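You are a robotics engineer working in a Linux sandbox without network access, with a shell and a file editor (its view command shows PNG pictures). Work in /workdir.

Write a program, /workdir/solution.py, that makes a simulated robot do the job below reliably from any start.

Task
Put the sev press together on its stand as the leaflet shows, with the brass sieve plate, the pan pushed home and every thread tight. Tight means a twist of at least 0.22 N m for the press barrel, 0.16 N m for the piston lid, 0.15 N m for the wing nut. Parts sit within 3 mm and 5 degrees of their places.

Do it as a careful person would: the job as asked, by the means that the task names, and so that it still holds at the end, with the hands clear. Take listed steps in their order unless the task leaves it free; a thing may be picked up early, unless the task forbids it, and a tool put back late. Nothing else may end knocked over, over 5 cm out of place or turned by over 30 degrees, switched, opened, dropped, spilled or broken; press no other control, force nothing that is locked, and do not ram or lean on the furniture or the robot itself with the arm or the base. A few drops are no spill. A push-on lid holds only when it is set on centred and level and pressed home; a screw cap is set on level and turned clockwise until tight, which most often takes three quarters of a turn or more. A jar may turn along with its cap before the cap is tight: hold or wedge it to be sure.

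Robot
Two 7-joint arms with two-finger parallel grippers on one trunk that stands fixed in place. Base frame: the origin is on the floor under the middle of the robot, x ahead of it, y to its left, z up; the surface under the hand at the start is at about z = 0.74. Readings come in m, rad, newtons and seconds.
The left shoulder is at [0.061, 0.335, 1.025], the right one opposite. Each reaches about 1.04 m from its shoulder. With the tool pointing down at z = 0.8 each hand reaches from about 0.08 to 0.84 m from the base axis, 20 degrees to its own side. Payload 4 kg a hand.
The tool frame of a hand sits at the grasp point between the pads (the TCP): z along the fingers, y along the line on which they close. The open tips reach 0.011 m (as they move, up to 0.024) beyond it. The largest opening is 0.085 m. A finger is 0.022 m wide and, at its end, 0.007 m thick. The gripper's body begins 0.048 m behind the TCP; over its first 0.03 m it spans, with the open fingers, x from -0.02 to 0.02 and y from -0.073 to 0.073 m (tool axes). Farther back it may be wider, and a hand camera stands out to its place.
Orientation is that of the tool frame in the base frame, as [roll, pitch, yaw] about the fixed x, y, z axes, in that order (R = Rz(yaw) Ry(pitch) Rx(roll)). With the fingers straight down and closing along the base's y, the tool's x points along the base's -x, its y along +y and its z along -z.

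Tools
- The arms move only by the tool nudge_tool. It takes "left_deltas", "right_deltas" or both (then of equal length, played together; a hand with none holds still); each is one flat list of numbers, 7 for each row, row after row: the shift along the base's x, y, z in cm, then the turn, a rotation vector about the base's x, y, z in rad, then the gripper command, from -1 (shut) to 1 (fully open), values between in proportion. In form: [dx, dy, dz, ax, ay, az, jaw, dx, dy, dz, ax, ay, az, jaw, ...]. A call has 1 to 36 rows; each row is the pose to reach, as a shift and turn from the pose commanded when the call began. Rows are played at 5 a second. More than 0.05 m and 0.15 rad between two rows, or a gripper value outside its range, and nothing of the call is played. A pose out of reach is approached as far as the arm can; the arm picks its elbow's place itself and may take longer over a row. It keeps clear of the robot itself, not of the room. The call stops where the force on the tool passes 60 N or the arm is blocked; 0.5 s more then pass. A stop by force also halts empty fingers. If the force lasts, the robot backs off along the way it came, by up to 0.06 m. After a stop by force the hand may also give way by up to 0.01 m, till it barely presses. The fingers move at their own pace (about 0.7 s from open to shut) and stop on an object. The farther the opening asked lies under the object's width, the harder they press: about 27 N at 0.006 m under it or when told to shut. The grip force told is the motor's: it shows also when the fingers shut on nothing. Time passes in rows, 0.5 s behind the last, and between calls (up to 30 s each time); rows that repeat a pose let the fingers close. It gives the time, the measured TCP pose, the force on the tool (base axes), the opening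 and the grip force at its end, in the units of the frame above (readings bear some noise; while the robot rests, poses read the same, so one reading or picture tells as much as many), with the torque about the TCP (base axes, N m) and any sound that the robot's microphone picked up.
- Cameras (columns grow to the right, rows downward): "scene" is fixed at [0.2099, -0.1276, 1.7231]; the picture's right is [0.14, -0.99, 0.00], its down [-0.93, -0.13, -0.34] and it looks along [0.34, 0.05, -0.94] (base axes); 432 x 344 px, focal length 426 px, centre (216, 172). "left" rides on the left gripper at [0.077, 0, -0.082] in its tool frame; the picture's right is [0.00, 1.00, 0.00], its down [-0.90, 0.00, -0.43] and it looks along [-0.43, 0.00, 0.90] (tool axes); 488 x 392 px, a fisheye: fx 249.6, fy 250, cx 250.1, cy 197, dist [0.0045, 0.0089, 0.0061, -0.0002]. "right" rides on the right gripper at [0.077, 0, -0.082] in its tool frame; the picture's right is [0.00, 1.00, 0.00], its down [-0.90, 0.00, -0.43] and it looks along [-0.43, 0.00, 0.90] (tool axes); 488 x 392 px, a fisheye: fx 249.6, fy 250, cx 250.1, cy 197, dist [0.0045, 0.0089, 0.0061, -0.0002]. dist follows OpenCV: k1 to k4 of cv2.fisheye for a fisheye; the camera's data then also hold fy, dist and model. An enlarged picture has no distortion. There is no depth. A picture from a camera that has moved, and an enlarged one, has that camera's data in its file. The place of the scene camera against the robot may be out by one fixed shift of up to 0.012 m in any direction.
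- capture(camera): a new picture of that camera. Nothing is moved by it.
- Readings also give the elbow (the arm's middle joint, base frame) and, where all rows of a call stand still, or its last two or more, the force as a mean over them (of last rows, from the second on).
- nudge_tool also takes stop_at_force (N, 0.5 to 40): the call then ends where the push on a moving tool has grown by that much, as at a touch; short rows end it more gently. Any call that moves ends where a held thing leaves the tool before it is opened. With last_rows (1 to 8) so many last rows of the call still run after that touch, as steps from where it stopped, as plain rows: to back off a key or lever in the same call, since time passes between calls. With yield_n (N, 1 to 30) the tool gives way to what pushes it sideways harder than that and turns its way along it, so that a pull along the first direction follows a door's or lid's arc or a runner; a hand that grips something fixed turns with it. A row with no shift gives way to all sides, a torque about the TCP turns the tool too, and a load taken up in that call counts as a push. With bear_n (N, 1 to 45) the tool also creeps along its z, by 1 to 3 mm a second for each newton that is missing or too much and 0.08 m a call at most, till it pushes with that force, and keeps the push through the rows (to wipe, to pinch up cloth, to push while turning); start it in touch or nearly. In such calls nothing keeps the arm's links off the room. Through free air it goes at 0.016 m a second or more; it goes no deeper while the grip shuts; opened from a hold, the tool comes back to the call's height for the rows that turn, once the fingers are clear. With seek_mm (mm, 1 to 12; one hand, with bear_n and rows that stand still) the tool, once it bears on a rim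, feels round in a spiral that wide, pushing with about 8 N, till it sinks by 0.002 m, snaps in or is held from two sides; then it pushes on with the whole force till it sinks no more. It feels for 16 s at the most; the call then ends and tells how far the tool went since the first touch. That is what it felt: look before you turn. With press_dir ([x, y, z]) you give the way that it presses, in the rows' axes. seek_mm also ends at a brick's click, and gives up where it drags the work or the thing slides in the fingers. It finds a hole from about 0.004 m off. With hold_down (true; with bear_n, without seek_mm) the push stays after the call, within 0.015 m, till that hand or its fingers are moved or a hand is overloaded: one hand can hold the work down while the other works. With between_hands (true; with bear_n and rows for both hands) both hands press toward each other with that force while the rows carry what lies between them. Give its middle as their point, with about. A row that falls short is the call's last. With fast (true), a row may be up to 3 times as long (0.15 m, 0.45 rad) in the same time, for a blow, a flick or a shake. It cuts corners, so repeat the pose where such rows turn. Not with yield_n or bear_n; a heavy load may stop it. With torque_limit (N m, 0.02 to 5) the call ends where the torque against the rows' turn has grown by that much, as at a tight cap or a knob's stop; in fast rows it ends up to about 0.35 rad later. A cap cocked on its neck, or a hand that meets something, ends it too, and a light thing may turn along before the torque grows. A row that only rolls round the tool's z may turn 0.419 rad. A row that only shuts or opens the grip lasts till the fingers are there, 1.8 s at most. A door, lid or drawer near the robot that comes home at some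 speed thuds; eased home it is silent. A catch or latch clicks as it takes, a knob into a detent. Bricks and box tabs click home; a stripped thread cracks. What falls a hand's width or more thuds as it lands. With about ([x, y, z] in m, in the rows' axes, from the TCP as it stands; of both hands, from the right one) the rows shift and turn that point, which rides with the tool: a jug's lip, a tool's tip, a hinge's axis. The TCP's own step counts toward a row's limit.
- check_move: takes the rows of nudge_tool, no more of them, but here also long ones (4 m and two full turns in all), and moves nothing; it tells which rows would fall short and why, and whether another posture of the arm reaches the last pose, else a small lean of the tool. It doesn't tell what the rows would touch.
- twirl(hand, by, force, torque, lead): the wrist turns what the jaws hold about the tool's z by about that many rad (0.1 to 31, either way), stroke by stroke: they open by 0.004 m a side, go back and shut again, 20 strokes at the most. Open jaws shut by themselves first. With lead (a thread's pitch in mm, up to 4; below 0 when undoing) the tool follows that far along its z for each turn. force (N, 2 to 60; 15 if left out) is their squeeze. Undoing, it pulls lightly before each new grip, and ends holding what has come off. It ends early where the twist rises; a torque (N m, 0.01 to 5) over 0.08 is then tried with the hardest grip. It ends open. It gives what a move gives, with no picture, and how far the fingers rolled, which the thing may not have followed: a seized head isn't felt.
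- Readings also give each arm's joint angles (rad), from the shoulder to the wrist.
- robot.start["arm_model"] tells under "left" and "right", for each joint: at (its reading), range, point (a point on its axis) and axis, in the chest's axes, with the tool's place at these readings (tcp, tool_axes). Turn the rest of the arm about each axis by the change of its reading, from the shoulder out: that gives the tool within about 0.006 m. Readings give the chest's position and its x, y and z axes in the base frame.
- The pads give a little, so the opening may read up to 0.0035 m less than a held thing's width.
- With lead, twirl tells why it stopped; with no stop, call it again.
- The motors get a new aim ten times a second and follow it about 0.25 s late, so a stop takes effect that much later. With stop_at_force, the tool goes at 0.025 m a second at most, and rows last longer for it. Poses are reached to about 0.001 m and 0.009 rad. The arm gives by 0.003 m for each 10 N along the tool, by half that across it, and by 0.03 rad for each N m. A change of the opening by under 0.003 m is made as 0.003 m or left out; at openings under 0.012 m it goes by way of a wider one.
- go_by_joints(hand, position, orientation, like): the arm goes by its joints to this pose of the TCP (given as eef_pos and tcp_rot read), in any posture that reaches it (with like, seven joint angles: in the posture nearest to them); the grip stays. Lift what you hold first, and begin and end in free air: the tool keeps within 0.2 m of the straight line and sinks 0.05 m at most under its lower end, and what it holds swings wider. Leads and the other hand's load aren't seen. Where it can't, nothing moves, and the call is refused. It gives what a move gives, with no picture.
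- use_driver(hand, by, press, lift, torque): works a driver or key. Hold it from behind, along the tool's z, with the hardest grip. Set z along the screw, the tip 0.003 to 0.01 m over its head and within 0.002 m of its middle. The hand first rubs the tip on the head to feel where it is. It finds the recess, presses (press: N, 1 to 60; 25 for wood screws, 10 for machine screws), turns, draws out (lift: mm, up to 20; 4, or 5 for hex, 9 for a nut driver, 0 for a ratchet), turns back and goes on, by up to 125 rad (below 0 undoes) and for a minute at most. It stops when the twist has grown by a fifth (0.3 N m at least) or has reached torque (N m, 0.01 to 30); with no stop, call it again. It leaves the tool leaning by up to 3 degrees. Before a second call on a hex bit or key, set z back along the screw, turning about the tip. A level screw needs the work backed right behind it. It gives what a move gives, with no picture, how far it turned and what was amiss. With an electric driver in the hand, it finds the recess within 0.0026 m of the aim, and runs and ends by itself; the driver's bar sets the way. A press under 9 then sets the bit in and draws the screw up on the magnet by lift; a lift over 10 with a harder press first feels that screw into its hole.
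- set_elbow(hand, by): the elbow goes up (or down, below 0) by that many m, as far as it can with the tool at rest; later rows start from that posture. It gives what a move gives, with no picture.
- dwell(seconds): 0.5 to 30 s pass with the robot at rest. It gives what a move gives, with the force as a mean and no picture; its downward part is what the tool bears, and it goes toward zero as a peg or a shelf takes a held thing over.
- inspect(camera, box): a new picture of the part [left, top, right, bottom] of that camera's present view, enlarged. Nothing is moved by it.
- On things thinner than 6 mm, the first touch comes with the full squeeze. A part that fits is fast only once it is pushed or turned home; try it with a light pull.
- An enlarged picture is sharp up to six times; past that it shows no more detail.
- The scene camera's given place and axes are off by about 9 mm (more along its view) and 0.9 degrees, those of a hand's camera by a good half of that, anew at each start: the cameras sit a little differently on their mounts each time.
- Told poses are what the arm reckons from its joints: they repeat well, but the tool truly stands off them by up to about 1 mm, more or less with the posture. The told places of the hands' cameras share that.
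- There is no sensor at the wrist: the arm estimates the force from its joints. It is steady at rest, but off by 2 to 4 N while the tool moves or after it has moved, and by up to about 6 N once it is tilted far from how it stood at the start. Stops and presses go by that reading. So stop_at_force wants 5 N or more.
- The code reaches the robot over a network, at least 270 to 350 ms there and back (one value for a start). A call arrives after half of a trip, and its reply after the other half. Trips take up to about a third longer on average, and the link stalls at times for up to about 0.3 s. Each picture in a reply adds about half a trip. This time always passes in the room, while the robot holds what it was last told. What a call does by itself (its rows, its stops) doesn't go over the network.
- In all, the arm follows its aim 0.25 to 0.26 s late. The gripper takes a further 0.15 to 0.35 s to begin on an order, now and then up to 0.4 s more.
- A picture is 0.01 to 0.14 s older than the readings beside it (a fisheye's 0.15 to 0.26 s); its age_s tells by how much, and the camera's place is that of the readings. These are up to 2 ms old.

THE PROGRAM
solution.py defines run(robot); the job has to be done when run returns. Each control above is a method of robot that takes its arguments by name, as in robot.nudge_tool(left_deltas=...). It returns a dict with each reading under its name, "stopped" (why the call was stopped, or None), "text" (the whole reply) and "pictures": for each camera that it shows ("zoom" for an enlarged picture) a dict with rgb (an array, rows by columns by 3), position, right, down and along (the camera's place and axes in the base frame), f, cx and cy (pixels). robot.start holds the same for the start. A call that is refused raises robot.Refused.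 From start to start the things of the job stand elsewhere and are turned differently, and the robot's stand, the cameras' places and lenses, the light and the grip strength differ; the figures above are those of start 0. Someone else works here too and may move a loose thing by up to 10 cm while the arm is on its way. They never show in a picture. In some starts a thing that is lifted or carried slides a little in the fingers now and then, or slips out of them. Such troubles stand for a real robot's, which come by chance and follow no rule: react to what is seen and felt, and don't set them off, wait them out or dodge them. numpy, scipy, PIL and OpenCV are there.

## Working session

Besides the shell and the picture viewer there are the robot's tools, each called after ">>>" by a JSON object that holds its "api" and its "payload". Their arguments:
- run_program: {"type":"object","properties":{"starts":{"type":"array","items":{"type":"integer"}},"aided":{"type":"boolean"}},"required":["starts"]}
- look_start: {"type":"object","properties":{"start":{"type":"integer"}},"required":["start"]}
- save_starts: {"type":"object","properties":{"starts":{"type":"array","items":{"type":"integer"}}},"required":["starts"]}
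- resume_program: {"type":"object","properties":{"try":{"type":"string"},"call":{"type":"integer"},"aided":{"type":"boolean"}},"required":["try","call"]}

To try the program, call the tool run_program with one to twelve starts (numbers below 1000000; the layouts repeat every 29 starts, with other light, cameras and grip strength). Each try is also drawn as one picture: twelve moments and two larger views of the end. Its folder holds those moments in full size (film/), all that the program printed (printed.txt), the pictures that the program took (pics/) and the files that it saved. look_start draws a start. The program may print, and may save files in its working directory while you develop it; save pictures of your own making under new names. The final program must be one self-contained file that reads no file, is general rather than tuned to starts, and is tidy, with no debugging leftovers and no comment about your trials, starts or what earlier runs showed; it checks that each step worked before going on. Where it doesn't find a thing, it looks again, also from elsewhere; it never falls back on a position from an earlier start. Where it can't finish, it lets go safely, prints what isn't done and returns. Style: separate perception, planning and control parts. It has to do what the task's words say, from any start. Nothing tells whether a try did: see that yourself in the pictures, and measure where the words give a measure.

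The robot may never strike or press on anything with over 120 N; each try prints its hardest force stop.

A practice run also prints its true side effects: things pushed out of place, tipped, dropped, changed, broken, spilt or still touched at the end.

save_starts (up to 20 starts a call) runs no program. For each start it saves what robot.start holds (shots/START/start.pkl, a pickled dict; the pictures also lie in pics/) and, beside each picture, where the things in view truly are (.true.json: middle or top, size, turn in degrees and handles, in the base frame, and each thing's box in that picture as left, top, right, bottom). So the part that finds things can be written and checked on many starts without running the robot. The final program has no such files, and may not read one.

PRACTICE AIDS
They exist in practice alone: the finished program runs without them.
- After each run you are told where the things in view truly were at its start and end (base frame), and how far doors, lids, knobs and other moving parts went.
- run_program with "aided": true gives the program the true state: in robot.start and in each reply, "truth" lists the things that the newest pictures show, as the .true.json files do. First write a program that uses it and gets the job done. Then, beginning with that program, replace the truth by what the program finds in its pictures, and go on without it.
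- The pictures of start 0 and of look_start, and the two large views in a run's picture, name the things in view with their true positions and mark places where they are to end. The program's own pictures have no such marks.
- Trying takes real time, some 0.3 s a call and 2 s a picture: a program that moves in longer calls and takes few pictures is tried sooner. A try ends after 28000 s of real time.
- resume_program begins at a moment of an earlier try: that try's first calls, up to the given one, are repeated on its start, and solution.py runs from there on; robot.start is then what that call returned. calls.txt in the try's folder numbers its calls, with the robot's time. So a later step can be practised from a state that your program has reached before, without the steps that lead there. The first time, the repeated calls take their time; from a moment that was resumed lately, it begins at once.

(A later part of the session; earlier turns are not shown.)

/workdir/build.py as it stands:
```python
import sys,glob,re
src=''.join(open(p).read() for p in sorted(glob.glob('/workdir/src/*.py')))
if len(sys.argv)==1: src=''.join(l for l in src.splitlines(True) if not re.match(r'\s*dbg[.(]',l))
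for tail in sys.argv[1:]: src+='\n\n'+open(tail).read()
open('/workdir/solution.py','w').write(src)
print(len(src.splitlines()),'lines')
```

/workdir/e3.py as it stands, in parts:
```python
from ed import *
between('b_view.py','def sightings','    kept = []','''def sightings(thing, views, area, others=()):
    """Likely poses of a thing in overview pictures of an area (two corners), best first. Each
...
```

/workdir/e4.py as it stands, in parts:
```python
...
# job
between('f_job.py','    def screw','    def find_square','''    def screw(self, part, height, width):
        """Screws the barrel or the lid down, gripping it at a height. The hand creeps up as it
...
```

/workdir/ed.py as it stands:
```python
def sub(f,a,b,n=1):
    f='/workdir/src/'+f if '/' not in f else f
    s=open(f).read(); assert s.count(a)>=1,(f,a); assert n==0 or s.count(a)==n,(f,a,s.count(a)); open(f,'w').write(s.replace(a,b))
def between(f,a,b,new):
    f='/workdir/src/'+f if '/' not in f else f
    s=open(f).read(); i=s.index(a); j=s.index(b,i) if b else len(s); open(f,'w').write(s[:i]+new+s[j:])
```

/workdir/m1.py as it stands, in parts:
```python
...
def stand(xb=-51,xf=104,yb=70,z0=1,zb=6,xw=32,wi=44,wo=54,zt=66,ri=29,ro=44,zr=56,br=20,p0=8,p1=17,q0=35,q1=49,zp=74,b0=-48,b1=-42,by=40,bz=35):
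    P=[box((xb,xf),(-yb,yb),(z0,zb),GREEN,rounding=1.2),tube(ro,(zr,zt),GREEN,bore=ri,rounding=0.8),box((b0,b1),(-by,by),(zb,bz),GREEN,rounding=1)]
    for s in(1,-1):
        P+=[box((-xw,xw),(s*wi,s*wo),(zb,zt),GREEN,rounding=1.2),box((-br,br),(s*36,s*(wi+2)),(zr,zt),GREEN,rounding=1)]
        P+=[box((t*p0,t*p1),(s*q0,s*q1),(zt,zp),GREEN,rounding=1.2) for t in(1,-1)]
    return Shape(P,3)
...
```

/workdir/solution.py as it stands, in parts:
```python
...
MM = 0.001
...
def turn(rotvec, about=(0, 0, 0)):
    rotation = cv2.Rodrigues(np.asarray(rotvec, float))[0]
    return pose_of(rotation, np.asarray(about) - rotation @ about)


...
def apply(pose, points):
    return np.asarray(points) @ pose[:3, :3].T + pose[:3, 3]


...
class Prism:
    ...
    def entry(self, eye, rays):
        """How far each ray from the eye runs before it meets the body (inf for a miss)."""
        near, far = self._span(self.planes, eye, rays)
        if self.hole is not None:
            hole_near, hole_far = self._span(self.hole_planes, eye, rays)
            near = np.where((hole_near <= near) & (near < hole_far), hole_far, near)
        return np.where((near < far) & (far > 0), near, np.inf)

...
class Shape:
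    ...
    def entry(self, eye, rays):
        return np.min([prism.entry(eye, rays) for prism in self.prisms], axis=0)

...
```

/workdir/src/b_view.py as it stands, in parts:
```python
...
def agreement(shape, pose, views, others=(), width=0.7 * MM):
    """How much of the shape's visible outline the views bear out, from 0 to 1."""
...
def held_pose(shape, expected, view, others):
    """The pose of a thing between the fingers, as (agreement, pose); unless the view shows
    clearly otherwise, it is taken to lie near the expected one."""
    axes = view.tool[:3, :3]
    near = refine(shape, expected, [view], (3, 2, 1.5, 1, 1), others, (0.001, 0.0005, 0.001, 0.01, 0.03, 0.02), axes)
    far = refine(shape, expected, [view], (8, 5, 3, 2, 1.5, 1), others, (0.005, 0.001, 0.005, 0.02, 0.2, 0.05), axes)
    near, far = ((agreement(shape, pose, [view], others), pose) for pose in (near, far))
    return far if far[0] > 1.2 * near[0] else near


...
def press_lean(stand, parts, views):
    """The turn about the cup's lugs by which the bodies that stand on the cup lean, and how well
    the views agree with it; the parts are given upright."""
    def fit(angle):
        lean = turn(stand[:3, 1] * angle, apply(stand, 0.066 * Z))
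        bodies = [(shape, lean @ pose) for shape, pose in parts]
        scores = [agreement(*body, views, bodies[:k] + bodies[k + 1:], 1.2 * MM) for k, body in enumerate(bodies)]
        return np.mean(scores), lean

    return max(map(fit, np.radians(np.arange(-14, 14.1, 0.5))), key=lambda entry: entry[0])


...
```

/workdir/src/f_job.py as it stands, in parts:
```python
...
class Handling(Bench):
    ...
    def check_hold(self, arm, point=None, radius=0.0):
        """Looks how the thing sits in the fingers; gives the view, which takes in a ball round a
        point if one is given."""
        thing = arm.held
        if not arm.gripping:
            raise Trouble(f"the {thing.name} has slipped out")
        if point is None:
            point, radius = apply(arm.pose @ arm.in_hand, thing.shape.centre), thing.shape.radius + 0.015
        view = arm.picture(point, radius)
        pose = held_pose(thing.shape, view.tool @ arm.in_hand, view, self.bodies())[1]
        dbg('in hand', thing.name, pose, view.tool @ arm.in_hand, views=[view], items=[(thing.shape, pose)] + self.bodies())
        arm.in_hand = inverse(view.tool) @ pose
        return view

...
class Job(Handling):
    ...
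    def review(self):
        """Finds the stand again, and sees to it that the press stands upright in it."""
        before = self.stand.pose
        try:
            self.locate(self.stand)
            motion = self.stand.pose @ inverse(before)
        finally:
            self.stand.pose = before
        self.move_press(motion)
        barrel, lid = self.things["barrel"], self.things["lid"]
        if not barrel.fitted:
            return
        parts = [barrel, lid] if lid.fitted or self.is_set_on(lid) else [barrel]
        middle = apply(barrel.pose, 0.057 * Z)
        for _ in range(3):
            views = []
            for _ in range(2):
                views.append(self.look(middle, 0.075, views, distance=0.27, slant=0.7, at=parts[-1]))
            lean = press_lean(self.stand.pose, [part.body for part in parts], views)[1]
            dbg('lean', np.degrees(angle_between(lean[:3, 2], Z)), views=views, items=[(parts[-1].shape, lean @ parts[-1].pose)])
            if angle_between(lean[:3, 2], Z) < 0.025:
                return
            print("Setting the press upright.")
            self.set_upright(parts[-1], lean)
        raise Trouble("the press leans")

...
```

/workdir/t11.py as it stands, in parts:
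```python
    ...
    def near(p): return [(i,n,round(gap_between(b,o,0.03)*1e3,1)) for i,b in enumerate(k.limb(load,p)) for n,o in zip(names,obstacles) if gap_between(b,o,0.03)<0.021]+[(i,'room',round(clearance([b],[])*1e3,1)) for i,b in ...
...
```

```bash
cd /workdir && python - <<'EOF'
from ed import *
sub('b_view.py','''    """The pose of a thing between the fingers, as (agreement, pose); unless the view shows
    clearly otherwise, it is taken to lie near the expected one."""''','''    """The pose of a thing between the fingers; unless the view shows clearly otherwise, it is
    taken to lie near the expected one."""''')
sub('b_view.py','''    near, far = ((agreement(shape, pose, [view], others), pose) for pose in (near, far))
    return far if far[0] > 1.2 * near[0] else near''','''    return far if agreement(shape, far, [view], others) > 1.2 * agreement(shape, near, [view], others) else near''')
sub('b_view.py','''    """The turn about the cup's lugs by which the bodies that stand on the cup lean, and how well
    the views agree with it; the parts are given upright."""
    def fit(angle):
        lean = turn(stand[:3, 1] * angle, apply(stand, 0.066 * Z))
        bodies = [(shape, lean @ pose) for shape, pose in parts]
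        scores = [agreement(*body, views, bodies[:k] + bodies[k + 1:], 1.2 * MM) for k, body in enumerate(bodies)]
        return np.mean(scores), lean

    return max(map(fit, np.radians(np.arange(-14, 14.1, 0.5))), key=lambda entry: entry[0])
''','''    """The turn about the cup's lugs by which the bodies that stand on the cup lean; the parts are
    given upright."""
    def fit(lean):
        bodies = [(shape, lean @ pose) for shape, pose in parts]
        return sum(agreement(*body, views, bodies[:k] + bodies[k + 1:], 1.2 * MM) for k, body in enumerate(bodies))

    angles = np.radians(np.arange(-14, 14.1, 0.5))
    return max((turn(stand[:3, 1] * angle, apply(stand, 0.066 * Z)) for angle in angles), key=fit)
''')
sub('f_job.py','view, self.bodies())[1]','view, self.bodies())')
sub('f_job.py','for part in parts], views)[1]','for part in parts], views)')
EOF
python build.py && python lint.py && awk 'length>120{print FILENAME":"FNR": "length}' solution.py; python -c "import solution"; cat src/b_view.py
```

```text
2496 lines
782 sightings ['score']
# ======================================================================================
# Perception
# ======================================================================================

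LOOSE = (0.01, 0.01, 0.01, 0.3, 0.3, 0.3)
FLAT = (0.01, 0.01, 0.01, 0.003, 0.003, 0.2)
RESTING = (0.01, 0.01, 0.001, 0.01, 0.01, 0.2)
STILL = (0.001, 0.001, 0.0003, 0.003, 0.003, 0.01)


class Camera:
    """What has been learnt about one camera: its offset on its mount, how its told place differs
    from what the tool's readings give, and its colour cast."""

    def __init__(self):
        self.offset = np.eye(4)
        self.drift = np.zeros(3)
        self.count = 0
        self.gains = np.ones(3, np.float32)

    def compare(self, picture, tool):
        self.count += 1
        self.drift += (apply(tool, MOUNT[:3, 3]) - picture["position"] - self.drift) / self.count

    def balance(self, rgb):
        """Takes the pale table top, which fills most of the picture, as grey."""
        pixels = cv2.blur(rgb, (5, 5))[::3, ::3].reshape(-1, 3).astype(np.float32) + 1
        pixels = pixels[pixels.min(axis=1) > np.percentile(pixels.min(axis=1), 60)]
        tint = np.median(pixels / pixels.mean(axis=1, keepdims=True), axis=0)
        self.gains = (1 / tint).astype(np.float32)


def ramp(values, low, high):
    return np.clip((values - low) / (high - low), 0, 1)


class View:
    """One picture with its camera's pose, its material maps and the fingers that block it."""

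    def __init__(self, picture, camera, opening=None):
        axes = np.column_stack([picture[name] for name in ("right", "down", "along")])
        self.told = pose_of(Rotation.from_matrix(axes).as_matrix(), picture["position"])
        self.camera = camera
        self.blockers = [] if opening is None else [(finger_shape(opening), self.tool)]
        self.focal = np.array([picture["f"], picture.get("fy", picture["f"])])
        self.middle = np.array([picture["cx"], picture["cy"]]) - 0.5
        self.lens = picture["dist"] if picture.get("model") == "fisheye" else None
        self.raw = picture["rgb"]
        self.size = np.array(self.raw.shape[1::-1])

    @property
    def rgb(self):
        return self.raw.astype(np.float32) / 255 * self.camera.gains

    @property
    def pose(self):
        return shift(*self.camera.drift) @ self.told @ self.camera.offset

    @property
    def tool(self):
        """The tool's pose when the picture was taken; it is steadier than the readings."""
        return shift(*self.camera.drift) @ self.told @ inverse(MOUNT)

    @property
    def eye(self):
        return self.pose[:3, 3]

    def project(self, points):
        local = apply(inverse(self.pose), points)
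        if self.lens is None:
            return local[..., :2] / np.maximum(local[..., 2:], 1e-3) * self.focal + self.middle
        spread = np.linalg.norm(local[..., :2], axis=-1, keepdims=True)
        angle = np.arctan2(spread, local[..., 2:])
        bent = angle * (1 + sum(k * angle ** (2 * n + 2) for n, k in enumerate(self.lens)))
        return unit(local[..., :2]) * bent * self.focal + self.middle

    def inside(self, pixels, margin=3):
        within = np.all((pixels >= margin) & (pixels <= self.size - 1 - margin), axis=-1)
        if self.lens is not None:
            within &= np.linalg.norm(pixels - self.size / 2, axis=-1) < 0.54 * self.size[0]
        return within

    def sees(self, points, others=()):
        """Which points lie in the picture and are not hidden by the hand or by other bodies."""
        visible = self.inside(self.project(points))
        for shape, pose in self.blockers + list(others):
            back = inverse(pose)
            eye = apply(back, self.eye)
            rays = apply(back, points[visible]) - eye
            depth = np.linalg.norm(rays, axis=1)
            visible[visible] = shape.entry(eye, rays / depth[:, None]) > depth - 1.5 * MM
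        return visible

    def pixels_per_metre(self, point):
        return self.focal[0] / np.linalg.norm(point - self.eye)

    def share(self, material):
        """How much each pixel's colour looks like the material, from 0 to 1."""
        red, green, blue = cv2.split(cv2.GaussianBlur(self.rgb, (0, 0), 0.8) + 0.02)
        yellow = (green - blue) / (green + blue)
        warm = (red - green) / (red + green)
        if material == BRASS:
            matt = ramp(yellow, 0.26, 0.38) * ramp(warm, 0.42, 0.34)
            shine = ramp(yellow, 0.05, 0.10) * ramp(warm, 0.055, 0.03) * ramp(green, 0.7, 0.85)
            return np.maximum(matt, shine) * ramp(warm, -0.08, -0.04)
        if material == GREEN:
            return ramp(-warm, 0.06, 0.13) * ramp(yellow, -0.03, 0.02)
        if material == RED:
            return ramp(warm - yellow, 0.06, 0.13) * ramp(warm, 0.1, 0.16)
        if material == WOOD:
            return ramp(yellow, 0.05, 0.10) * ramp(yellow, 0.38, 0.26) * ramp(warm, 0.03, 0.08)
        if material == BLACK:
            return ramp(red + green + blue, 0.9, 0.6) * ramp(np.hypot(yellow, warm), 0.25, 0.15)
        return ramp(np.hypot(yellow, warm), 0.12, 0.07)

    @functools.lru_cache(maxsize=10)
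    def slopes(self, blur):
        """Brightness and colour gradients at a blur, relative to the local brightness."""
        mix = np.array([[0.3, 0.55, 0.15], [1.2, -1.2, 0], [0.5, 0.7, -1.2]], np.float32)
        image = cv2.GaussianBlur(self.rgb @ mix.T, (0, 0), blur)
        light = cv2.GaussianBlur(image[..., 0], (0, 0), 2 * blur)[..., None] + 0.1
        gain = 2.5 * math.hypot(blur, 1.0) / 8 / light
        return [cv2.Sobel(image, -1, *order) * gain for order in ((1, 0), (0, 1))]

    @functools.lru_cache(maxsize=8)
    def ridges(self, blur):
        """Edge strength from 0 to 1 for each of six directions across the edge."""
        gx, gy = self.slopes(blur)
        response = np.array([edge_response(gx, gy, *level(angle)[:2].astype(np.float32))
                             for angle in np.arange(6) * np.pi / 6])
        return response / (response + 0.15)


def blur_step(blur):
    """The nearest of a few blurs, so that the gradients can be used again."""
    return float(2 ** (np.round(2 * np.log2(max(blur, 1.0))) / 2))


def edge_response(gx, gy, nx, ny):
    """How much stronger the gradient is along the direction n than across it."""
    return np.sqrt(np.maximum(((gx * nx + gy * ny) ** 2 - (gy * nx - gx * ny) ** 2).sum(axis=-1), 0))


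def sample(image, pixels):
    pixels = pixels.astype(np.float32)
    return cv2.remap(image, pixels[..., 0], pixels[..., 1], cv2.INTER_LINEAR,
                     borderMode=cv2.BORDER_REPLICATE)


@dataclass
class Matches:
    """Picture edges found beside a shape's edges: how far across each lies and how well it suits."""
    view: View
    edges: Edges
    local: np.ndarray
    across: np.ndarray
    offsets: np.ndarray
    strength: np.ndarray

    def residuals(self, pose, width):
        """Per sample: the remaining gap to the picture's edge, and the weight of that gap."""
        moved = apply(inverse(self.view.pose) @ pose, self.edges.points) - self.local
        gaps = self.offsets - np.sum(moved * self.across, axis=1, keepdims=True)
        likely = self.strength * np.exp(-0.5 * (gaps / width) ** 2)
        total = likely.sum(axis=1)
        weight = total / (total + 0.15) * np.where(self.edges.contour, 1.0, 0.35)
        return (likely * gaps).sum(axis=1) / np.maximum(total, 1e-9), weight

    def jacobian(self, pose, pivot):
        """How the gaps close as the shape shifts and turns about a pivot (base axes)."""
        across = self.across @ self.view.pose[:3, :3].T
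        return np.hstack([across, np.cross(apply(pose, self.edges.points) - pivot, across)])


def colour_step(material, inner, outer):
    """How well the colours on both sides of an outline suit a thing of this material."""
    if material in (STEEL, PAPER):
        return 0.15 + inner * (0.85 - 0.3 * outer)
    return 0.2 + 0.8 * np.maximum(inner - outer, 0)


def match_edges(view, shape, pose, reach, others=(), every=1):
    """Searches the picture across each visible edge of the shape, up to reach on either side."""
    edges = shape.seen_from(apply(inverse(pose), view.eye), every)
    edges = edges.take(view.sees(apply(pose, edges.points), others))
    if len(edges.points) < 4:
        return None
    points, across = apply(pose, edges.points), edges.across @ pose[:3, :3].T
    scale = view.pixels_per_metre(points.mean(axis=0))
    blur = max(1.0, reach * scale / 9)
    count = max(4, int(reach * scale / (0.7 * blur)))
    steps = np.linspace(-1, 1, 2 * count + 1) * max(reach, 3 / scale)
    pixels = view.project(points[:, None] + steps[:, None] * across[:, None])
    along = view.project(points + MM * unit(np.cross(across, points - view.eye))) - pixels[:, count]
    tx, ty = unit(along).T[:, :, None, None]
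    gx, gy = (sample(slope, pixels) for slope in view.slopes(blur_step(blur)))
    response = edge_response(gx, gy, -ty, tx)
    strength = response / (response + 0.15) * (response > 0.04) * view.inside(pixels)
    for material in np.unique(edges.material):
        rows = edges.material == material
        share = np.pad(sample(view.share(material), pixels[rows]), ((0, 0), (3, 3)), mode="edge")
        inner, outer = share[:, :-6], share[:, 6:]
        strength[rows] *= np.where(edges.outline[rows, None], colour_step(material, inner, outer), 0.5)
    left, middle, right = response[:, :-2], response[:, 1:-1], response[:, 2:]
    peaks = strength[:, 1:-1] * ((middle > left) & (middle >= right))
    between = 0.5 * (left - right) / np.minimum(left - 2 * middle + right, -1e-6)
    offsets = steps[1:-1] + np.clip(between, -0.5, 0.5) * (steps[1] - steps[0])
    best = np.argsort(-peaks, axis=1)[:, :4]
    back = inverse(view.pose)
    return Matches(view, edges, apply(back, points), across @ back[:3, :3].T,
                   np.take_along_axis(offsets, best, 1), np.take_along_axis(peaks, best, 1))


def stepped(pose, step, pivot):
    return shift(*step[:3]) @ turn(step[3:], pivot) @ pose


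def refine(shape, pose, views, reaches, others=(), spread=LOOSE, axes=np.eye(3), cameras=(), anchors=()):
    """Fits a pose to the edges in the views, searching up to each reach (mm) in turn.

    spread tells how far the pose may be off along and about the axes. The given cameras' offsets
    are fitted too; anchors are (view, shape, pose) of bodies whose places are known.
    """
    size = 6 + 6 * len(cameras)
    frame = np.kron(np.eye(2), axes)
    prior = np.diag(np.tile([0.01] * 3 + [0.015] * 3, size // 6) ** -2.0)
    prior[:6, :6] = frame @ np.diag(np.asarray(spread, float) ** -2) @ frame.T
    moved = np.zeros(size)
    for reach in np.array(reaches) * MM:
        every = 1 + int(reach / shape.step / 2)
        found = [(match_edges(view, shape, pose, reach, others, every), None) for view in views]
        found += [(match_edges(view, body, place, reach), place) for view, body, place in anchors]
        for width in (reach / 2, reach / 3, reach / 4):
            pivot = apply(pose, shape.centre)
            normal, pull = prior.copy(), -prior @ moved
            for matches, place in found:
                if matches is None:
                    continue
                gaps, weights = matches.residuals(pose if place is None else place, width)
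                weights *= 60 / max(len(gaps), 60) / (width ** 2 + (0.3 * MM) ** 2)
                rows = np.zeros((len(gaps), size))
                if place is None:
                    rows[:, :6] = matches.jacobian(pose, pivot)
                if matches.view.camera in cameras:
                    first = 6 + 6 * cameras.index(matches.view.camera)
                    rows[:, first:first + 6] = -np.hstack([matches.across, np.cross(matches.local, matches.across)])
                normal += rows.T @ (rows * weights[:, None])
                pull += rows.T @ (gaps * weights)
            step = np.linalg.solve(normal, pull)
            moved += step
            pose = stepped(pose, step[:6], pivot)
            for camera, part in zip(cameras, step[6:].reshape(-1, 6)):
                camera.offset = camera.offset @ stepped(np.eye(4), part, np.zeros(3))
    return pose


def agreement(shape, pose, views, others=(), width=0.7 * MM):
    """How much of the shape's visible outline the views bear out, from 0 to 1."""
    scores = []
    for view in views:
        matches = match_edges(view, shape, pose, 2 * width, others)
        if matches is not None and matches.edges.outline.sum() >= 6:
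            best = (matches.strength * np.exp(-0.5 * (matches.offsets / width) ** 2)).max(axis=1)
            weights = np.where(matches.edges.outline, 1.0, 0.15)
            scores.append(np.average(best, weights=weights))
    return float(np.prod(scores) ** (1 / len(scores))) if scores else 0.0


@functools.lru_cache(maxsize=None)
def outline_from(shape, direction):
    edges = shape.seen_from(shape.centre + max(0.27, 2 * shape.radius) * unit(direction))
    chosen = np.flatnonzero(edges.outline)
    return edges.take(chosen[np.linspace(0, len(chosen) - 1, 64).astype(int)])


def scan(view, shape, poses, offsets, cell):
    """Scores the outline at each pose, shifted by each offset; also gives the share in sight."""
    eyes = [apply(inverse(pose), view.eye) - shape.centre for pose in poses]
    outlines = [outline_from(shape, tuple(np.round(6 * unit(eye)))) for eye in eyes]
    points = np.vstack([apply(pose, edges.points) for pose, edges in zip(poses, outlines)])
    across = np.vstack([edges.across @ pose[:3, :3].T for pose, edges in zip(poses, outlines)])
    materials = np.concatenate([edges.material for edges in outlines])
    visible = view.sees(points)
    blur = blur_step(0.6 * cell * view.pixels_per_metre(apply(poses[0], shape.centre)))
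    scores = np.zeros((len(points), len(offsets)), np.float32)
    for material in np.unique(materials[visible]):
        rows = visible & (materials == material)
        pixels = view.project(points[rows])
        rates = np.stack([view.project(points[rows] + MM * axis) - pixels for axis in (X, Y, Z)], axis=1) / MM
        outward = (view.project(points[rows] + cell * across[rows]) - pixels).astype(np.float32)
        places = (pixels[:, None] + offsets @ rates).astype(np.float32)
        ridges = view.ridges(blur)
        sector = np.round(np.arctan2(outward[:, 1], outward[:, 0]) * 6 / np.pi).astype(int) % 6
        column, row = np.moveaxis(np.clip(np.round(places), 0, view.size - 1).astype(int), -1, 0)
        inner, outer = (sample(view.share(material), places + side * outward[:, None]) for side in (-1, 1))
        scores[rows] = ridges[sector[:, None], row, column] * colour_step(material, inner, outer)
    return scores.reshape(len(poses), -1, len(offsets)).mean(axis=1), visible.reshape(len(poses), -1).mean(axis=1)


def best_places(shape, poses, views, offsets, cell):
    """Each pose at its best offset, as (score, pose), best first."""
    places, batch = [], 1 + 6000 // len(offsets)
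    for first in range(0, len(poses), batch):
        some = poses[first:first + batch]
        scans = [scan(view, shape, some, offsets, cell) for view in views]
        totals = sum(scores for scores, _ in scans) / (sum(seen for _, seen in scans)[:, None] + 0.15)
        places += [(float(total.max()), shift(*offsets[total.argmax()]) @ pose) for total, pose in zip(totals, some)]
    return sorted(places, key=lambda place: -place[0])


def grid(radius, cell, heights=None):
    line = np.arange(-int(radius / cell), int(radius / cell) + 1) * cell
    return np.array(list(itertools.product(line, line, line if heights is None else heights)))


def search(thing, views, middle, radius, cell, heights, count):
    """The best few distinct resting poses of a thing round a point, as (score, pose)."""
    poses = []
    for rest, turns in thing.rests:
        steps = max(1, int(turns * thing.shape.radius * 2 * np.pi / (3 * cell))) if turns else 1
        poses += [shift(*middle[:2], TABLE) @ turn(Z * 2 * np.pi * turns * k / steps) @ rest for k in range(steps)]
    found = []
    for score, pose in best_places(thing.shape, poses, views, grid(radius, cell, heights), cell):
        if len(found) < count and all(thing.turn_between(pose, other) > 0.45 for _, other in found):
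            found.append((score, pose))
    return found


def tipped(thing, views, pose, cell):
    """The best pose among those tipped a little from the given one."""
    centre = apply(pose, thing.shape.centre)
    poses = [turn(rotvec, centre) @ pose for rotvec in grid(0.35, 0.17, (-0.12, 0, 0.12))]
    return best_places(thing.shape, poses, views, grid(3.5 * cell, cell), cell)[0][1]


def sightings(thing, views, area, others=()):
    """Likely poses of a thing in overview pictures of an area (two corners), best first. Each
    square of the area is searched in the two views that show it best, past the other bodies."""
    cell = float(np.clip(thing.shape.radius / 15, 0.002, 0.005))
    line = np.arange(-1, 1, 0.004 / (0.03 + thing.shape.radius)) * (0.03 + thing.shape.radius)
    patch = np.array(list(itertools.product(line, line, [0])))
    found = []
    for x, y in itertools.product(*(np.arange(low + 0.03, high + 0.03, 0.06) for low, high in zip(*area))):
        middle = np.array([x, y, TABLE + 0.015])
        ring = middle + 0.05 * np.array([level(angle) for angle in range(6)])
        ranked = sorted(views, key=lambda view: -view.sees(ring).sum() ** 2 * view.pixels_per_metre(middle))
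        for view in ranked[:2 if thing.lift else 1]:
            pixels = view.project(middle + patch)[None]
            traces = sample(view.share(thing.colour), pixels) * sample(view.ridges(1.0).max(axis=0), pixels)
            if view.sees(ring).sum() >= 3 and view.sees(middle + patch[traces[0] > 0.25], others).sum() >= 3:
                fits = search(thing, [view], middle, 0.032, cell, [thing.lift / 2], 1)
                found += [fit for fit in fits if share_in_sight((thing.shape, fit[1]), view, others) > 0.5]
    kept = []
    for score, pose in sorted(found, key=lambda entry: -entry[0]):
        centre = apply(pose, thing.shape.centre)
        if all(np.linalg.norm(centre - apply(other, thing.shape.centre)) > 0.03 for other in kept):
            kept.append(pose)
    return kept


def laid_flat(thing, pose):
    """The pose turned about the thing's middle into the nearest way in which it rests flat."""
    if thing.folds:
        ups = [twin[2, :3] for rest, _ in thing.rests for twin in thing.twins(rest)]
    else:
        ups = [turn(Z * (heading(pose[2]) - heading(rest[2])))[:3, :3] @ rest[2, :3] for rest, _ in thing.rests]
    tilt = min((swing(pose[:3, :3] @ up, Z) for up in ups), key=np.linalg.norm)
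    return turn(tilt, apply(pose, thing.shape.centre)) @ pose


def polish(thing, views, pose, others=(), reaches=(2.5, 1.5, 1.2)):
    """Refines a pose, taking it as flat unless a tilt fits clearly better; gives (agreement, pose)."""
    width = 0.7 * MM + thing.shape.radius / 150
    free = refine(thing.shape, pose, views, reaches, others, LOOSE if thing.lift else RESTING)
    fits = [(agreement(thing.shape, free, views, others, width), free)]
    for start in (pose, free) if thing.lift else ():
        flat = laid_flat(thing, start)
        if np.linalg.norm(rotvec_between(start, flat)) < 0.12:
            flat = refine(thing.shape, flat, views, reaches, others, FLAT)
            fits.append((agreement(thing.shape, flat, views, others, width) + 0.03, flat))
    return max(fits, key=lambda fit: fit[0])


def recognise(thing, views, middle, others=(), radius=0.016):
    """The pose near a point that fits close views best, as (agreement, pose)."""
    cell = float(np.clip(thing.shape.radius / 20, 0.0015, 0.005))
    heights = np.linspace(0, thing.lift, 1 + round(thing.lift / 0.005))
    reaches = (3 * cell / MM, 2 * cell / MM, 2.5, 1.5, 1.2)
    poses = [pose for _, pose in search(thing, views, middle, radius, cell, heights, 6 if thing.lift else 2)]
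    if thing.lift:
        poses += [tipped(thing, views, pose, cell) for pose in poses]
    best = best_fit(thing, views, poses, others, reaches)
    if thing.lift and len(views) > 1 and best[0] < 1.1 * thing.match:
        centre = apply(best[1], thing.shape.centre)
        poses = [turn(0.17 * level(k * np.pi / 3), centre) @ best[1] for k in range(6)]
        best = max(best, best_fit(thing, views, poses, others, (4, 2.5, 1.5, 1.2)), key=lambda fit: fit[0])
    return best


def best_fit(thing, views, poses, others, reaches):
    fits = [polish(thing, views, pose, others, reaches) for pose in poses]
    return max(((score * (1 - 2 * buried((thing.shape, pose), others)), pose) for score, pose in fits),
               key=lambda fit: fit[0])


def buried(body, others):
    """The share of a body that would lie well inside the table or the others, hollows included."""
    points = apply(body[1], body[0].probes)
    depths = [shape.distance(apply(inverse(pose), points), filled=True) for shape, pose in others]
    return float(np.mean(np.min([points[:, 2] - TABLE + 0.002, *depths], axis=0) < -0.002))


def knurl_balance(pose, views):
    """How much more ribbed the barrel's upper half is than its lower half, as a logarithm."""
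    ribbing = np.full(2, 1e-4)
    for view in views:
        angles = heading(apply(inverse(pose), view.eye)) + np.linspace(-1, 1, 100)
        ring = 25 * np.array([level(angle) for angle in angles])
        for k, low in enumerate((23, 42)):
            points = apply(pose, (ring + np.linspace(low, low + 10, 12)[:, None, None] * Z) * MM)
            line = np.log(sample(view.rgb[..., 1], view.project(points)).mean(axis=0) + 0.05)
            ribs = line - np.convolve(np.pad(line, 4, mode="edge"), np.ones(9) / 9, "valid")
            ribbing[k] += np.median(np.abs(ribs))
    return float(np.log(ribbing[1] / ribbing[0]))


def find_leaflet(shape, views):
    """The pose of the leaflet, which stands at the back of the table and faces the robot."""
    poses = [shift(x, y, TABLE) @ turn(Z * yaw) for x in np.arange(0.7, 1.0, 0.06)
             for y in np.arange(-0.18, 0.2, 0.06) for yaw in np.linspace(-0.2, 0.2, 9)]
    best = best_places(shape, poses, views, grid(0.031, 0.006, [0]), 0.006)[:4]
    fits = [refine(shape, pose, views, (15, 10, 6, 4), spread=RESTING) for _, pose in best]
    return max(((agreement(shape, pose, views, width=0.003), pose) for pose in fits), key=lambda fit: fit[0])


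def front_edge(views):
    """Where the table ends toward the robot: at the farthest line that runs right across the overviews."""
    places, found = np.arange(0.15, 0.47, 0.003), []
    for view in views:
        pixels = view.project(np.array([[(x, view.eye[1] + y, TABLE) for x in places]
                                        for y in np.linspace(-0.12, 0.12, 25)]))
        lines = np.median(sample(view.ridges(1.0).max(axis=0), pixels) * view.inside(pixels), axis=0)
        found.append(places[lines > 0.3].max(initial=places[0]))
    return float(np.median(found))


def fit_camera(stand, views, middle, camera, pads):
    """Fits a camera's offset and the stand's pose to views of the stand; gives (agreement, pose)."""
    camera.offset = np.eye(4)
    pose = search(stand, views, middle, 0.025, 0.007, [0], 1)[0][1]
    for reaches, tilt in (((16, 12, 9, 6, 4, 3), 0.01), ((2, 1.5, 1, 1), 0.005)):
        pose = refine(stand.shape, pose, views, reaches, spread=(0.01, 0.01, 0.001, tilt, tilt, 0.2),
                      cameras=[camera], anchors=pads)
    return agreement(stand.shape, pose, views), pose


def settled(shape, pose, supports):
    """The pose moved up or down onto the table or a support, if it is within 3 mm of resting."""
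    points = apply(pose, shape.probes)
    ground = np.full(len(points), TABLE)
    for support, place in supports:
        local = apply(inverse(place), points)
        for prism in support.prisms:
            over = prism.distance(local * [1, 1, 0] + (prism.z[1] - 2 * MM) * Z) < -1.5 * MM
            ground[over] = np.maximum(ground[over], place[2, 3] + prism.z[1])
    gap = (points[:, 2] - ground).min()
    return shift(z=-gap) @ pose if abs(gap) < 0.003 else pose


def overlaps(body, others):
    """Whether a body takes up much the same place as one of the others."""
    points = apply(body[1], body[0].probes)
    return any(np.mean(shape.distance(apply(inverse(pose), points), filled=True) < 0.005) > 0.5
               for shape, pose in others)


def share_in_sight(body, view, others):
    shape, pose = body
    edges = shape.seen_from(apply(inverse(pose), view.eye), 3)
    return view.sees(apply(pose, edges.points), others).mean()


def held_pose(shape, expected, view, others):
    """The pose of a thing between the fingers; unless the view shows clearly otherwise, it is
    taken to lie near the expected one."""
    axes = view.tool[:3, :3]
    near = refine(shape, expected, [view], (3, 2, 1.5, 1, 1), others, (0.001, 0.0005, 0.001, 0.01, 0.03, 0.02), axes)
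    far = refine(shape, expected, [view], (8, 5, 3, 2, 1.5, 1), others, (0.005, 0.001, 0.005, 0.02, 0.2, 0.05), axes)
    return far if agreement(shape, far, [view], others) > 1.2 * agreement(shape, near, [view], others) else near


def square_turn(lid, views):
    """The turn about the lid's axis that brings its model's square onto the real one: that in
    which brightness changes most evenly across the square's upper and lower edges."""
    along, across = np.meshgrid(np.linspace(-3.2, 3.2, 17), np.linspace(2.7, 4.9, 12))
    angles = np.radians(np.arange(360))
    scores = np.zeros(len(angles))
    for view, height in itertools.product(views, (58, 67.4)):
        light = np.log(cv2.GaussianBlur(view.rgb[..., 1], (0, 0), 1.0) + 0.2)
        strip = np.stack([across, along, np.full_like(along, height)], axis=-1) * MM
        for k, angle in enumerate(angles):
            steps = np.diff(sample(light, view.project(apply(lid @ turn(Z * angle), strip))), axis=0)
            scores[k] += np.sum(np.mean(np.sign(steps) * np.sqrt(np.abs(steps)), axis=1) ** 2)
    return angles[np.argmax(scores.reshape(4, -1).sum(axis=0))]


def press_lean(stand, parts, views):
    """The turn about the cup's lugs by which the bodies that stand on the cup lean; the parts are
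    given upright."""
    def fit(lean):
        bodies = [(shape, lean @ pose) for shape, pose in parts]
        return sum(agreement(*body, views, bodies[:k] + bodies[k + 1:], 1.2 * MM) for k, body in enumerate(bodies))

    angles = np.radians(np.arange(-14, 14.1, 0.5))
    return max((turn(stand[:3, 1] * angle, apply(stand, 0.066 * Z)) for angle in angles), key=fit)


def hidden_share(eye, point, radius, bodies):
    """How much of a level disc round a point the bodies hide from an eye."""
    targets = point + radius * np.array([level(angle) for angle in range(6)])
    hidden = np.zeros(len(targets), bool)
    for shape, pose in bodies:
        start, ends = apply(inverse(pose), eye), apply(inverse(pose), targets)
        hidden |= shape.entry(start, unit(ends - start)) < np.linalg.norm(ends - start, axis=1) - 0.01
    return hidden.mean()
```

```bash
cd /workdir && cat src/e_bench.py src/d_arm.py
```

```text
UNSEEN = (Shape([box((330, 950), (-620, 520), (0, 85), PAPER)], 30.0), shift(z=TABLE))
CALIBRATION_VIEWS = ((0.24, 0.6, -2.2), (0.3, 0.1, -1.1), (0.23, 0.55, 0.0), (0.21, 0.1, 1.1),
                     (0.24, 0.6, 2.2), (0.32, 0.7, 1.5))


class Bench:
    """The things on the table as they were last seen, and the arms that go round and look at them."""

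    def __init__(self, robot):
        self.arms = [Arm(robot, side) for side in ("left", "right")]
        self.things = {thing.name: thing for thing in press_things()}
        self.stand = self.things["stand"]
        self.boards = [self.things["large board"], self.things["small board"]]
        self.active = self.arms[0]
        self.overviews = []
        self.seen = {}
        self.misses = []
        self.edge = None

    @property
    def area(self):
        return (self.edge, -0.6), (0.92, 0.48)

    def bodies(self, *without):
        without += tuple(arm.held for arm in self.arms)
        return [thing.body for thing in self.things.values() if thing.pose is not None and thing not in without]

    def room(self, *without):
        floors = [thing for thing in self.things.values() if thing.fitted or thing in (self.stand, *self.boards)]
        return Surroundings(self.arms, [thing.body for thing in floors if thing not in without],
                            self.bodies(*without, *floors), self.edge, self.misses)

    def obstacles(self, arm):
        hands = [(hand_shape(WIDEST), other.rest) for other in self.arms if other is not arm]
        unseen = [UNSEEN] if any(thing.pose is None for thing in self.things.values()) else []
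        return self.bodies() + hands + unseen

    def way_to(self, arm, goal, margins=(0.02, 0.007)):
        """A clear path to a pose, direct or by way of the arm's rest, with the best margin; or None."""
        for margin, stops in itertools.product(margins, ([goal], [arm.rest, goal])):
            legs = []
            for start, end in itertools.pairwise([arm.pose, *stops]):
                if all(leg is not None for leg in legs):
                    legs.append(route(arm.kinematics, start, end, arm.load, self.obstacles(arm), margin))
            if legs[-1] is not None:
                return np.concatenate(legs)
        return None

    def go(self, arm, goal, opening=None, path=None):
        """Brings a hand to a pose by a clear way, the other hand to its rest first. Down among the
        things it goes gently, as one of them may have been moved."""
        if arm is not self.active:
            self.go(self.active, self.active.rest)
            self.active = arm
        if opening is not None and opening != arm.jaw:
            sweep = [(hand_shape(width), arm.pose) for width in np.linspace(arm.opening, opening, 4)]
            if clearance(sweep, self.obstacles(arm)) < 0.005:
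                self.go(arm, arm.rest)
            arm.set_jaw(opening)
        if np.allclose(goal, arm.pose, atol=0.001):
            return
        if path is None:
            path = self.way_to(arm, goal)
        if path is None:
            raise Trouble(f"there is no clear way for the {arm.side} arm")
        high = [k for k, pose in enumerate(path) if clearance(carried(arm.load, pose), [], floor=TABLE + 0.07) > 0]
        swift = max(high, default=-1) + 1
        arm.follow(path[:swift])
        arm.follow(path[swift:], stop_at_force=15)

    def look(self, point, radius, views=(), arms=None, distance=0.23, slant=0.5, roll=None, at=None):
        """An enlarged view of a point, from another side than the given views, unhidden if it can be."""
        options = []
        for arm in arms or self.arms:
            eyes = [view.eye for view in views]
            for cost, pose in viewpoints(arm.kinematics, arm.pose, point, distance, slant, eyes):
                cost += 0.5 * (arm is not self.active)
                if roll is not None:
                    cost += 2 * abs(arm.kinematics.roll(pose) - roll * arm.kinematics.outward)
                options.append((cost, arm, pose))
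        clear = []
        for cost, arm, pose in sorted(options, key=lambda option: option[0]):
            if len(clear) < 12 and clearance(arm.kinematics.limb(arm.load, pose), self.obstacles(arm)) > 0.022:
                hidden = hidden_share(apply(pose, MOUNT[:3, 3]), point, radius / 3, self.bodies(at)) if at else 0
                clear.append((cost + 2 * hidden, arm, pose))
        for margin, (_, arm, pose) in itertools.product((0.02, 0.007), sorted(clear, key=lambda option: option[0])):
            path = self.way_to(arm, pose, [margin])
            if path is not None:
                self.go(arm, pose, path=path)
                return arm.picture(point, radius)
        raise Trouble("there is no place to look from")

    def survey(self):
        """Takes pictures of the whole table from above."""
        self.overviews = []
        for arm in sorted(self.arms, key=lambda arm: arm is not self.active):
            outward = arm.kinematics.outward
            for x, y in ((0.56, 0.315 * outward - 0.045), (0.53, 0.02 * outward)):
                self.go(arm, shift(x, y, TABLE + 0.3) @ turn(-Z * outward * np.pi / 2) @ DOWN)
                self.overviews.append(arm.picture())

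    def calibrate(self, arm, middle):
        """Finds how the camera sits on the hand, from views of the stand and of the finger pads."""
        views = [self.look(middle, 0.105, arms=[arm], distance=distance, slant=slant, roll=roll)
                 for distance, slant, roll in CALIBRATION_VIEWS]
        pads = []
        for opening, radius in ((0.06, 0.05), (0.02, 0.035)):
            arm.set_jaw(opening)
            view = arm.picture(apply(arm.pose, 0.005 * Z), radius)
            view.blockers = []
            pads.append((view, Shape(pad_prisms(arm.opening), 1.5), view.tool))
        arm.set_jaw(WIDEST)
        return fit_camera(self.stand, views, middle, arm.camera, pads)

    def take_stock(self):
        """Calibrates the cameras and finds everything on the table."""
        for arm in self.arms:
            arm.unwind(arm.rest)
        leaflet = self.things["leaflet"]
        for _ in range(3):
            self.survey()
            self.edge = front_edge(self.overviews)
            leaflet.pose = find_leaflet(leaflet.shape, self.overviews)[1]
            guesses = sightings(self.stand, self.overviews, self.area)
            fits = [self.calibrate(arm, apply(guess, self.stand.shape.centre))
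                    for guess in guesses[:1] for arm in self.arms[::-1]]
            if fits and min(score for score, _ in fits) >= self.stand.match:
                break
        else:
            raise Trouble("the stand was not found")
        self.stand.pose = fits[-1][1]
        leaflet.pose = find_leaflet(leaflet.shape, self.overviews)[1]
        for board in self.boards:
            taken = [other.centre for other in self.boards if other.pose is not None]
            guesses = [apply(guess, board.shape.centre) for guess in sightings(board, self.overviews, self.area)]
            guesses = [guess for guess in guesses if all(np.linalg.norm(guess - centre) > 0.18 for centre in taken)]
            if not guesses:
                raise Trouble(f"the {board.name} was not found")
            pose = max((recognise(board, self.overviews, guess) for guess in guesses[:2]), key=lambda fit: fit[0])[1]
            board.pose = max(board.twins(pose), key=lambda twin: twin[0, 0])
        for thing in self.things.values():
            if thing.pose is None:
                self.find(thing)
        for board in self.boards:
            near = [view for thing, views in self.seen.items() for view in views
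                    if np.linalg.norm(thing.centre - board.centre) < 0.2]
            board.pose = polish(board, self.overviews + near, board.pose, self.bodies(board), (3, 2, 1.5))[1]
            board.pose[2, 3] = TABLE

    def is_under_ring(self, pose):
        return self.stand.pose is not None and np.linalg.norm((pose - self.stand.pose)[:2, 3]) < 0.035

    def examine(self, thing, middle, expected=None):
        """Looks at a place from two sides for a thing; gives (agreement, pose, views)."""
        others, views = self.bodies(thing), []
        for _ in range(2):
            views.append(self.look(middle, thing.shape.radius + 0.024, views, at=thing))
            score, pose = 0.0, None
            if expected is not None:
                score, pose = polish(thing, views, expected, others, (5, 3.5, 2.5, 1.5, 1.2))
            on_press = pose is not None and self.is_under_ring(pose)
            if not (on_press and (score > 0.8 * thing.match or middle[2] > TABLE + 0.06)):
                other = recognise(thing, views, middle, others)
                if pose is None or other[0] > score + 0.04 * (score > thing.match):
                    score, pose = other
            if score < 0.45 * thing.match:
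                break
            if score > 0.6 * thing.match:
                middle = apply(pose, thing.shape.centre)
        dbg('examine', thing.name, score, pose, expected, views=views, items=[(thing.shape, pose)] + others)
        return score, pose, views

    def confirm(self, thing):
        """Looks at a thing where it should be and notes its pose; tells whether it is there."""
        if thing.pose is None:
            return False
        score, pose, views = self.examine(thing, thing.centre, thing.pose)
        there = score >= (0.7 if self.is_under_ring(pose) else 0.8) * thing.match
        if there:
            self.accept(thing, pose, views)
        return there

    def locate(self, thing):
        """Makes sure of a thing's pose, searching the table if it is not where it was."""
        if not self.confirm(thing):
            print(f"Looking for the {thing.name}.")
            thing.pose, self.overviews = None, []
            self.find(thing)

    def find(self, thing):
        """Looks for a thing at the places where the overviews may show it, then in new overviews."""
        best = (0.0, None, None)
        for attempt in range(2):
            if attempt or not self.overviews:
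                self.survey()
            taken = self.bodies(thing, self.stand, *self.boards)
            guesses = [guess for guess in sightings(thing, self.overviews, self.area, self.bodies(thing, *self.boards))
                       if not overlaps((thing.shape, guess), taken)]
            for guess in guesses[:5]:
                best = max(best, self.examine(thing, apply(guess, thing.shape.centre)), key=lambda fit: fit[0])
                if best[0] >= thing.match:
                    break
            if best[0] >= 0.85 * thing.match:
                return self.accept(thing, *best[1:])
        raise Trouble(f"the {thing.name} was not found")

    def accept(self, thing, pose, views):
        if thing.name == "barrel":
            if abs(knurl_balance(pose, views)) < 0.7:
                views = views + [self.look(apply(pose, thing.shape.centre), 0.05, views, slant=0.9, at=thing)]
            if knurl_balance(pose, views) < 0:
                pose = pose @ turn(X * np.pi, thing.shape.centre)
        if not thing.lift:
            pose = turn(swing(pose[:3, 2], Z), apply(pose, thing.shape.centre)) @ pose
        thing.pose = settled(thing.shape, pose, [board.body for board in self.boards])
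        self.seen[thing] = views

    def strays(self, view, near):
        """The loose things round one thing that a view does not show where they should be."""
        strays = []
        for thing in self.things.values():
            if thing.lift and not thing.fitted and thing is not near and thing.pose is not None:
                others = self.bodies(thing)
                if np.linalg.norm(thing.centre - near.centre) < 0.2 and share_in_sight(thing.body, view, others) > 0.5:
                    score = agreement(*thing.body, [view], others, 1.5 * MM)
                    dbg('neighbour', thing.name, score / thing.match)
                    if score < 0.5 * thing.match:
                        strays.append(thing)
        return strays


# ======================================================================================
# Control
# ======================================================================================

class Trouble(Exception):
    """A step did not work out."""


class Arm:
    """One arm with its gripper and its camera."""

    def __init__(self, robot, side):
        self.robot, self.side = robot, side
        self.reply = robot.start
        self.kinematics = Kinematics(robot.start["arm_model"][side], robot.start["chest position"])
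        self.camera = Camera()
        self.overview = View(robot.start["pictures"][side], self.camera)
        self.jaw = WIDEST
        self.held = None
        self.in_hand = None
        self.grasp = None
        place = np.array([0.42, 0.38 * self.kinematics.outward, 1.06])
        self.rest = shift(*place) @ turn(Z * np.pi) @ DOWN

    def call(self, control, **arguments):
        try:
            return getattr(self.robot, control)(**arguments)
        except self.robot.Refused as refusal:
            raise Trouble(f"{control} was refused: {refusal}") from None

    def reading(self, name):
        return np.array(self.reply[f"{self.side}_{name}"])

    @property
    def pose(self):
        return pose_of(Rotation.from_euler("xyz", self.reading("tcp_rot")).as_matrix(), self.reading("eef_pos"))

    @property
    def opening(self):
        return float(self.reading("opening"))

    @property
    def twist(self):
        """The torque against a clockwise turn of the tool."""
        return float(-self.reading("ft_torque") @ self.pose[:3, 2])

    @property
    def load(self):
        """The hand and what it holds, as bodies in the tool frame. From a rough pinch a thing may
        swing down until it hangs."""
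        bodies = [(hand_shape(self.opening), np.eye(4))]
        if self.held:
            bodies.append((self.held.shape, self.in_hand))
        if self.held and self.grasp.rough:
            pinch = (tip_reach(self.opening) - 0.01) * Z
            x, _, z = apply(self.in_hand, self.held.shape.centre) - pinch
            bodies.append((self.held.shape, turn(-Y * np.arctan2(x, max(z, 0.01)), pinch) @ self.in_hand))
        return bodies

    @property
    def gripping(self):
        """Whether something keeps the fingers from closing as far as they were told to."""
        return self.opening > self.jaw + 0.0015

    def send(self, path, **options):
        """Plays up to 36 poses as one call and returns why it stopped early, if it did."""
        start = self.pose
        jaw = float(np.clip(2 * self.jaw / WIDEST - 1, -1, 1))
        rows = [[*(100 * (pose[:3, 3] - start[:3, 3])), *rotvec_between(start, pose), jaw] for pose in path]
        self.reply = self.call("nudge_tool", **{f"{self.side}_deltas": np.ravel(rows).tolist()}, **options)
        return self.reply["stopped"]

    def is_at(self, goal):
        return (np.linalg.norm(goal[:3, 3] - self.pose[:3, 3]) < 0.008
                and np.linalg.norm(rotvec_between(goal, self.pose)) < 0.04)

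    def follow(self, path, **options):
        """Moves along a path through free air."""
        while len(path):
            turns = [np.linalg.norm(rotvec_between(self.pose, pose)) for pose in path[:36]]
            count = max(1, int(np.argmax(np.append(turns, np.pi) > 1.9)))
            stopped = self.send(path[:count], **options)
            if stopped:
                raise Trouble(f"the {self.side} arm was stopped: {stopped}")
            goal, path = path[count - 1], path[count:]
            if not self.is_at(goal):
                self.send(straight(self.pose, goal, 0.005)[:36], stop_at_force=15)
            if not self.is_at(goal):
                dbg('short', goal[:3, 3], self.pose[:3, 3], rotvec_between(goal, self.pose), self.reading('joint angles'), self.reading('contact_force'), self.reply['text'][-200:])
                if np.linalg.norm(self.reading("contact_force")) < 10:
                    self.kinematics.barred.append(self.kinematics.wrist(goal))
                raise Trouble(f"the {self.side} arm fell short")
            self.raise_elbow()

    def slide(self, goal, step=0.01):
        self.follow(straight(self.pose, goal, step))

    def feel(self, goal, force=8.0, step=0.002):
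        """Moves straight to a pose, slowly; tells whether a touch ended the move."""
        path = straight(self.pose, goal, step)
        stopped = any(self.send(path[k:k + 36], stop_at_force=force) for k in range(0, len(path), 36))
        return stopped or np.linalg.norm(goal[:3, 3] - self.pose[:3, 3]) > 0.003

    def resting_twist(self):
        self.reply = self.call("dwell", seconds=1.0)
        return self.twist

    def seek(self):
        """Feels round in a spiral until what the hand holds sinks into its seat."""
        self.send([self.pose] * 2, bear_n=9, seek_mm=4, press_dir=[0, 0, -1])

    def spin(self, start, angle, step=0.14, pitch=0.0, **options):
        """Turns the tool about the axis of a pose, following a thread; gives the pose that it has
        come to on that axis, and whether the turn was stopped."""
        def turned(by):
            return start @ shift(z=pitch * by / (2 * np.pi)) @ turn(Z * by)

        count = int(abs(angle) / step) + 1
        for angles in np.array_split(np.linspace(0, angle, count + 1)[1:], int(abs(angle) / 1.7) + 1):
            if self.send([turned(by) for by in angles], **options):
                return turned(angles[-1] + heading((inverse(turned(angles[-1])) @ self.pose)[:, 0])), True
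        return turned(angle), False

    def tighten(self, tool, torque, idle):
        """Turns on in small steps until the twist has risen over the idle one by the torque; gives
        the pose come to and whether it has."""
        twists = [0.0] * 3
        while self.kinematics.roll(tool) < 2.6 and np.mean(twists[-3:]) < torque:
            if len(twists) > 12 and np.mean(twists[-5:]) < torque / 4:
                break
            tool = self.spin(tool, 0.06)[0]
            twists.append(self.twist - idle)
        dbg('tighten', np.round(twists[3:], 2).tolist(), idle)
        return tool, np.mean(twists[-3:]) >= torque

    def twirl(self, angle, torque, pitch):
        """Screws what lies between the fingers; gives the angle turned and whether it is tight."""
        self.reply = self.call("twirl", hand=self.side, by=angle, force=20, torque=torque, lead=np.sign(angle) * pitch)
        self.jaw = self.opening
        reason = self.reply["stopped"] or ""
        slipped_at = re.search(r"too hard.* ([\d.]+) N m", reason)
        tight = "torque asked for" in reason or bool(slipped_at) and float(slipped_at[1]) > 0.8 * torque
        return abs(self.reply["fingers rolled"]), tight

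    def raise_elbow(self):
        top = self.kinematics.posture(self.pose)[0]
        if np.linalg.norm(top - self.reading("elbow")) > 0.05:
            self.reply = self.call("set_elbow", hand=self.side, by=0.3)

    def unwind(self, pose):
        """Goes to a pose in free air by the joints, into the posture that the plans count on."""
        angles = Rotation.from_matrix(pose[:3, :3]).as_euler("xyz")
        self.reply = self.call("go_by_joints", hand=self.side, position=pose[:3, 3].tolist(),
                               orientation=angles.tolist(), like=self.kinematics.joints(pose))

    def set_jaw(self, opening):
        self.jaw = float(np.clip(opening, 0, WIDEST))
        self.send([self.pose])

    def grip(self, width):
        """Shuts on a thing; tells whether it has the width that it should."""
        self.set_jaw(width - 0.0065)
        return self.gripping and abs(self.opening - width) < 0.003

    def picture(self, point=None, radius=0.0):
        """A view from the hand's camera: all of it, or enlarged on a ball round a point."""
        if point is None:
            picture = self.call("capture", camera=self.side)["pictures"][self.side]
        else:
            point = apply(self.overview.tool @ inverse(self.pose), point)
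            size = self.overview.size
            half = np.clip(radius * self.overview.pixels_per_metre(point), size[0] / 12, size[1] / 2 - 1)
            middle = np.clip(self.overview.project(point), half, size - half)
            window = np.round(np.concatenate([middle - half, middle + half])).astype(int).tolist()
            picture = self.call("inspect", camera=self.side, box=window)["pictures"]["zoom"]
        if not self.camera.count:
            self.camera.balance(picture["rgb"])
        self.camera.compare(picture, self.pose)
        return View(picture, self.camera, self.opening)
```

```bash
cd /workdir && python - <<'EOF'
from ed import *
sub('b_view.py','    for score, pose in sorted(found, key=lambda entry: -entry[0]):\n        centre','    for _, pose in sorted(found, key=lambda entry: -entry[0]):\n        centre')
EOF
python build.py && python lint.py && awk 'length>120{print FILENAME":"FNR": "length}' solution.py; python -c "import solution"; cp solution.py final_053.py; md5sum solution.py
```

```text
2496 lines
6b06093a175ede97afac9b0dade1fd2f  solution.py
```

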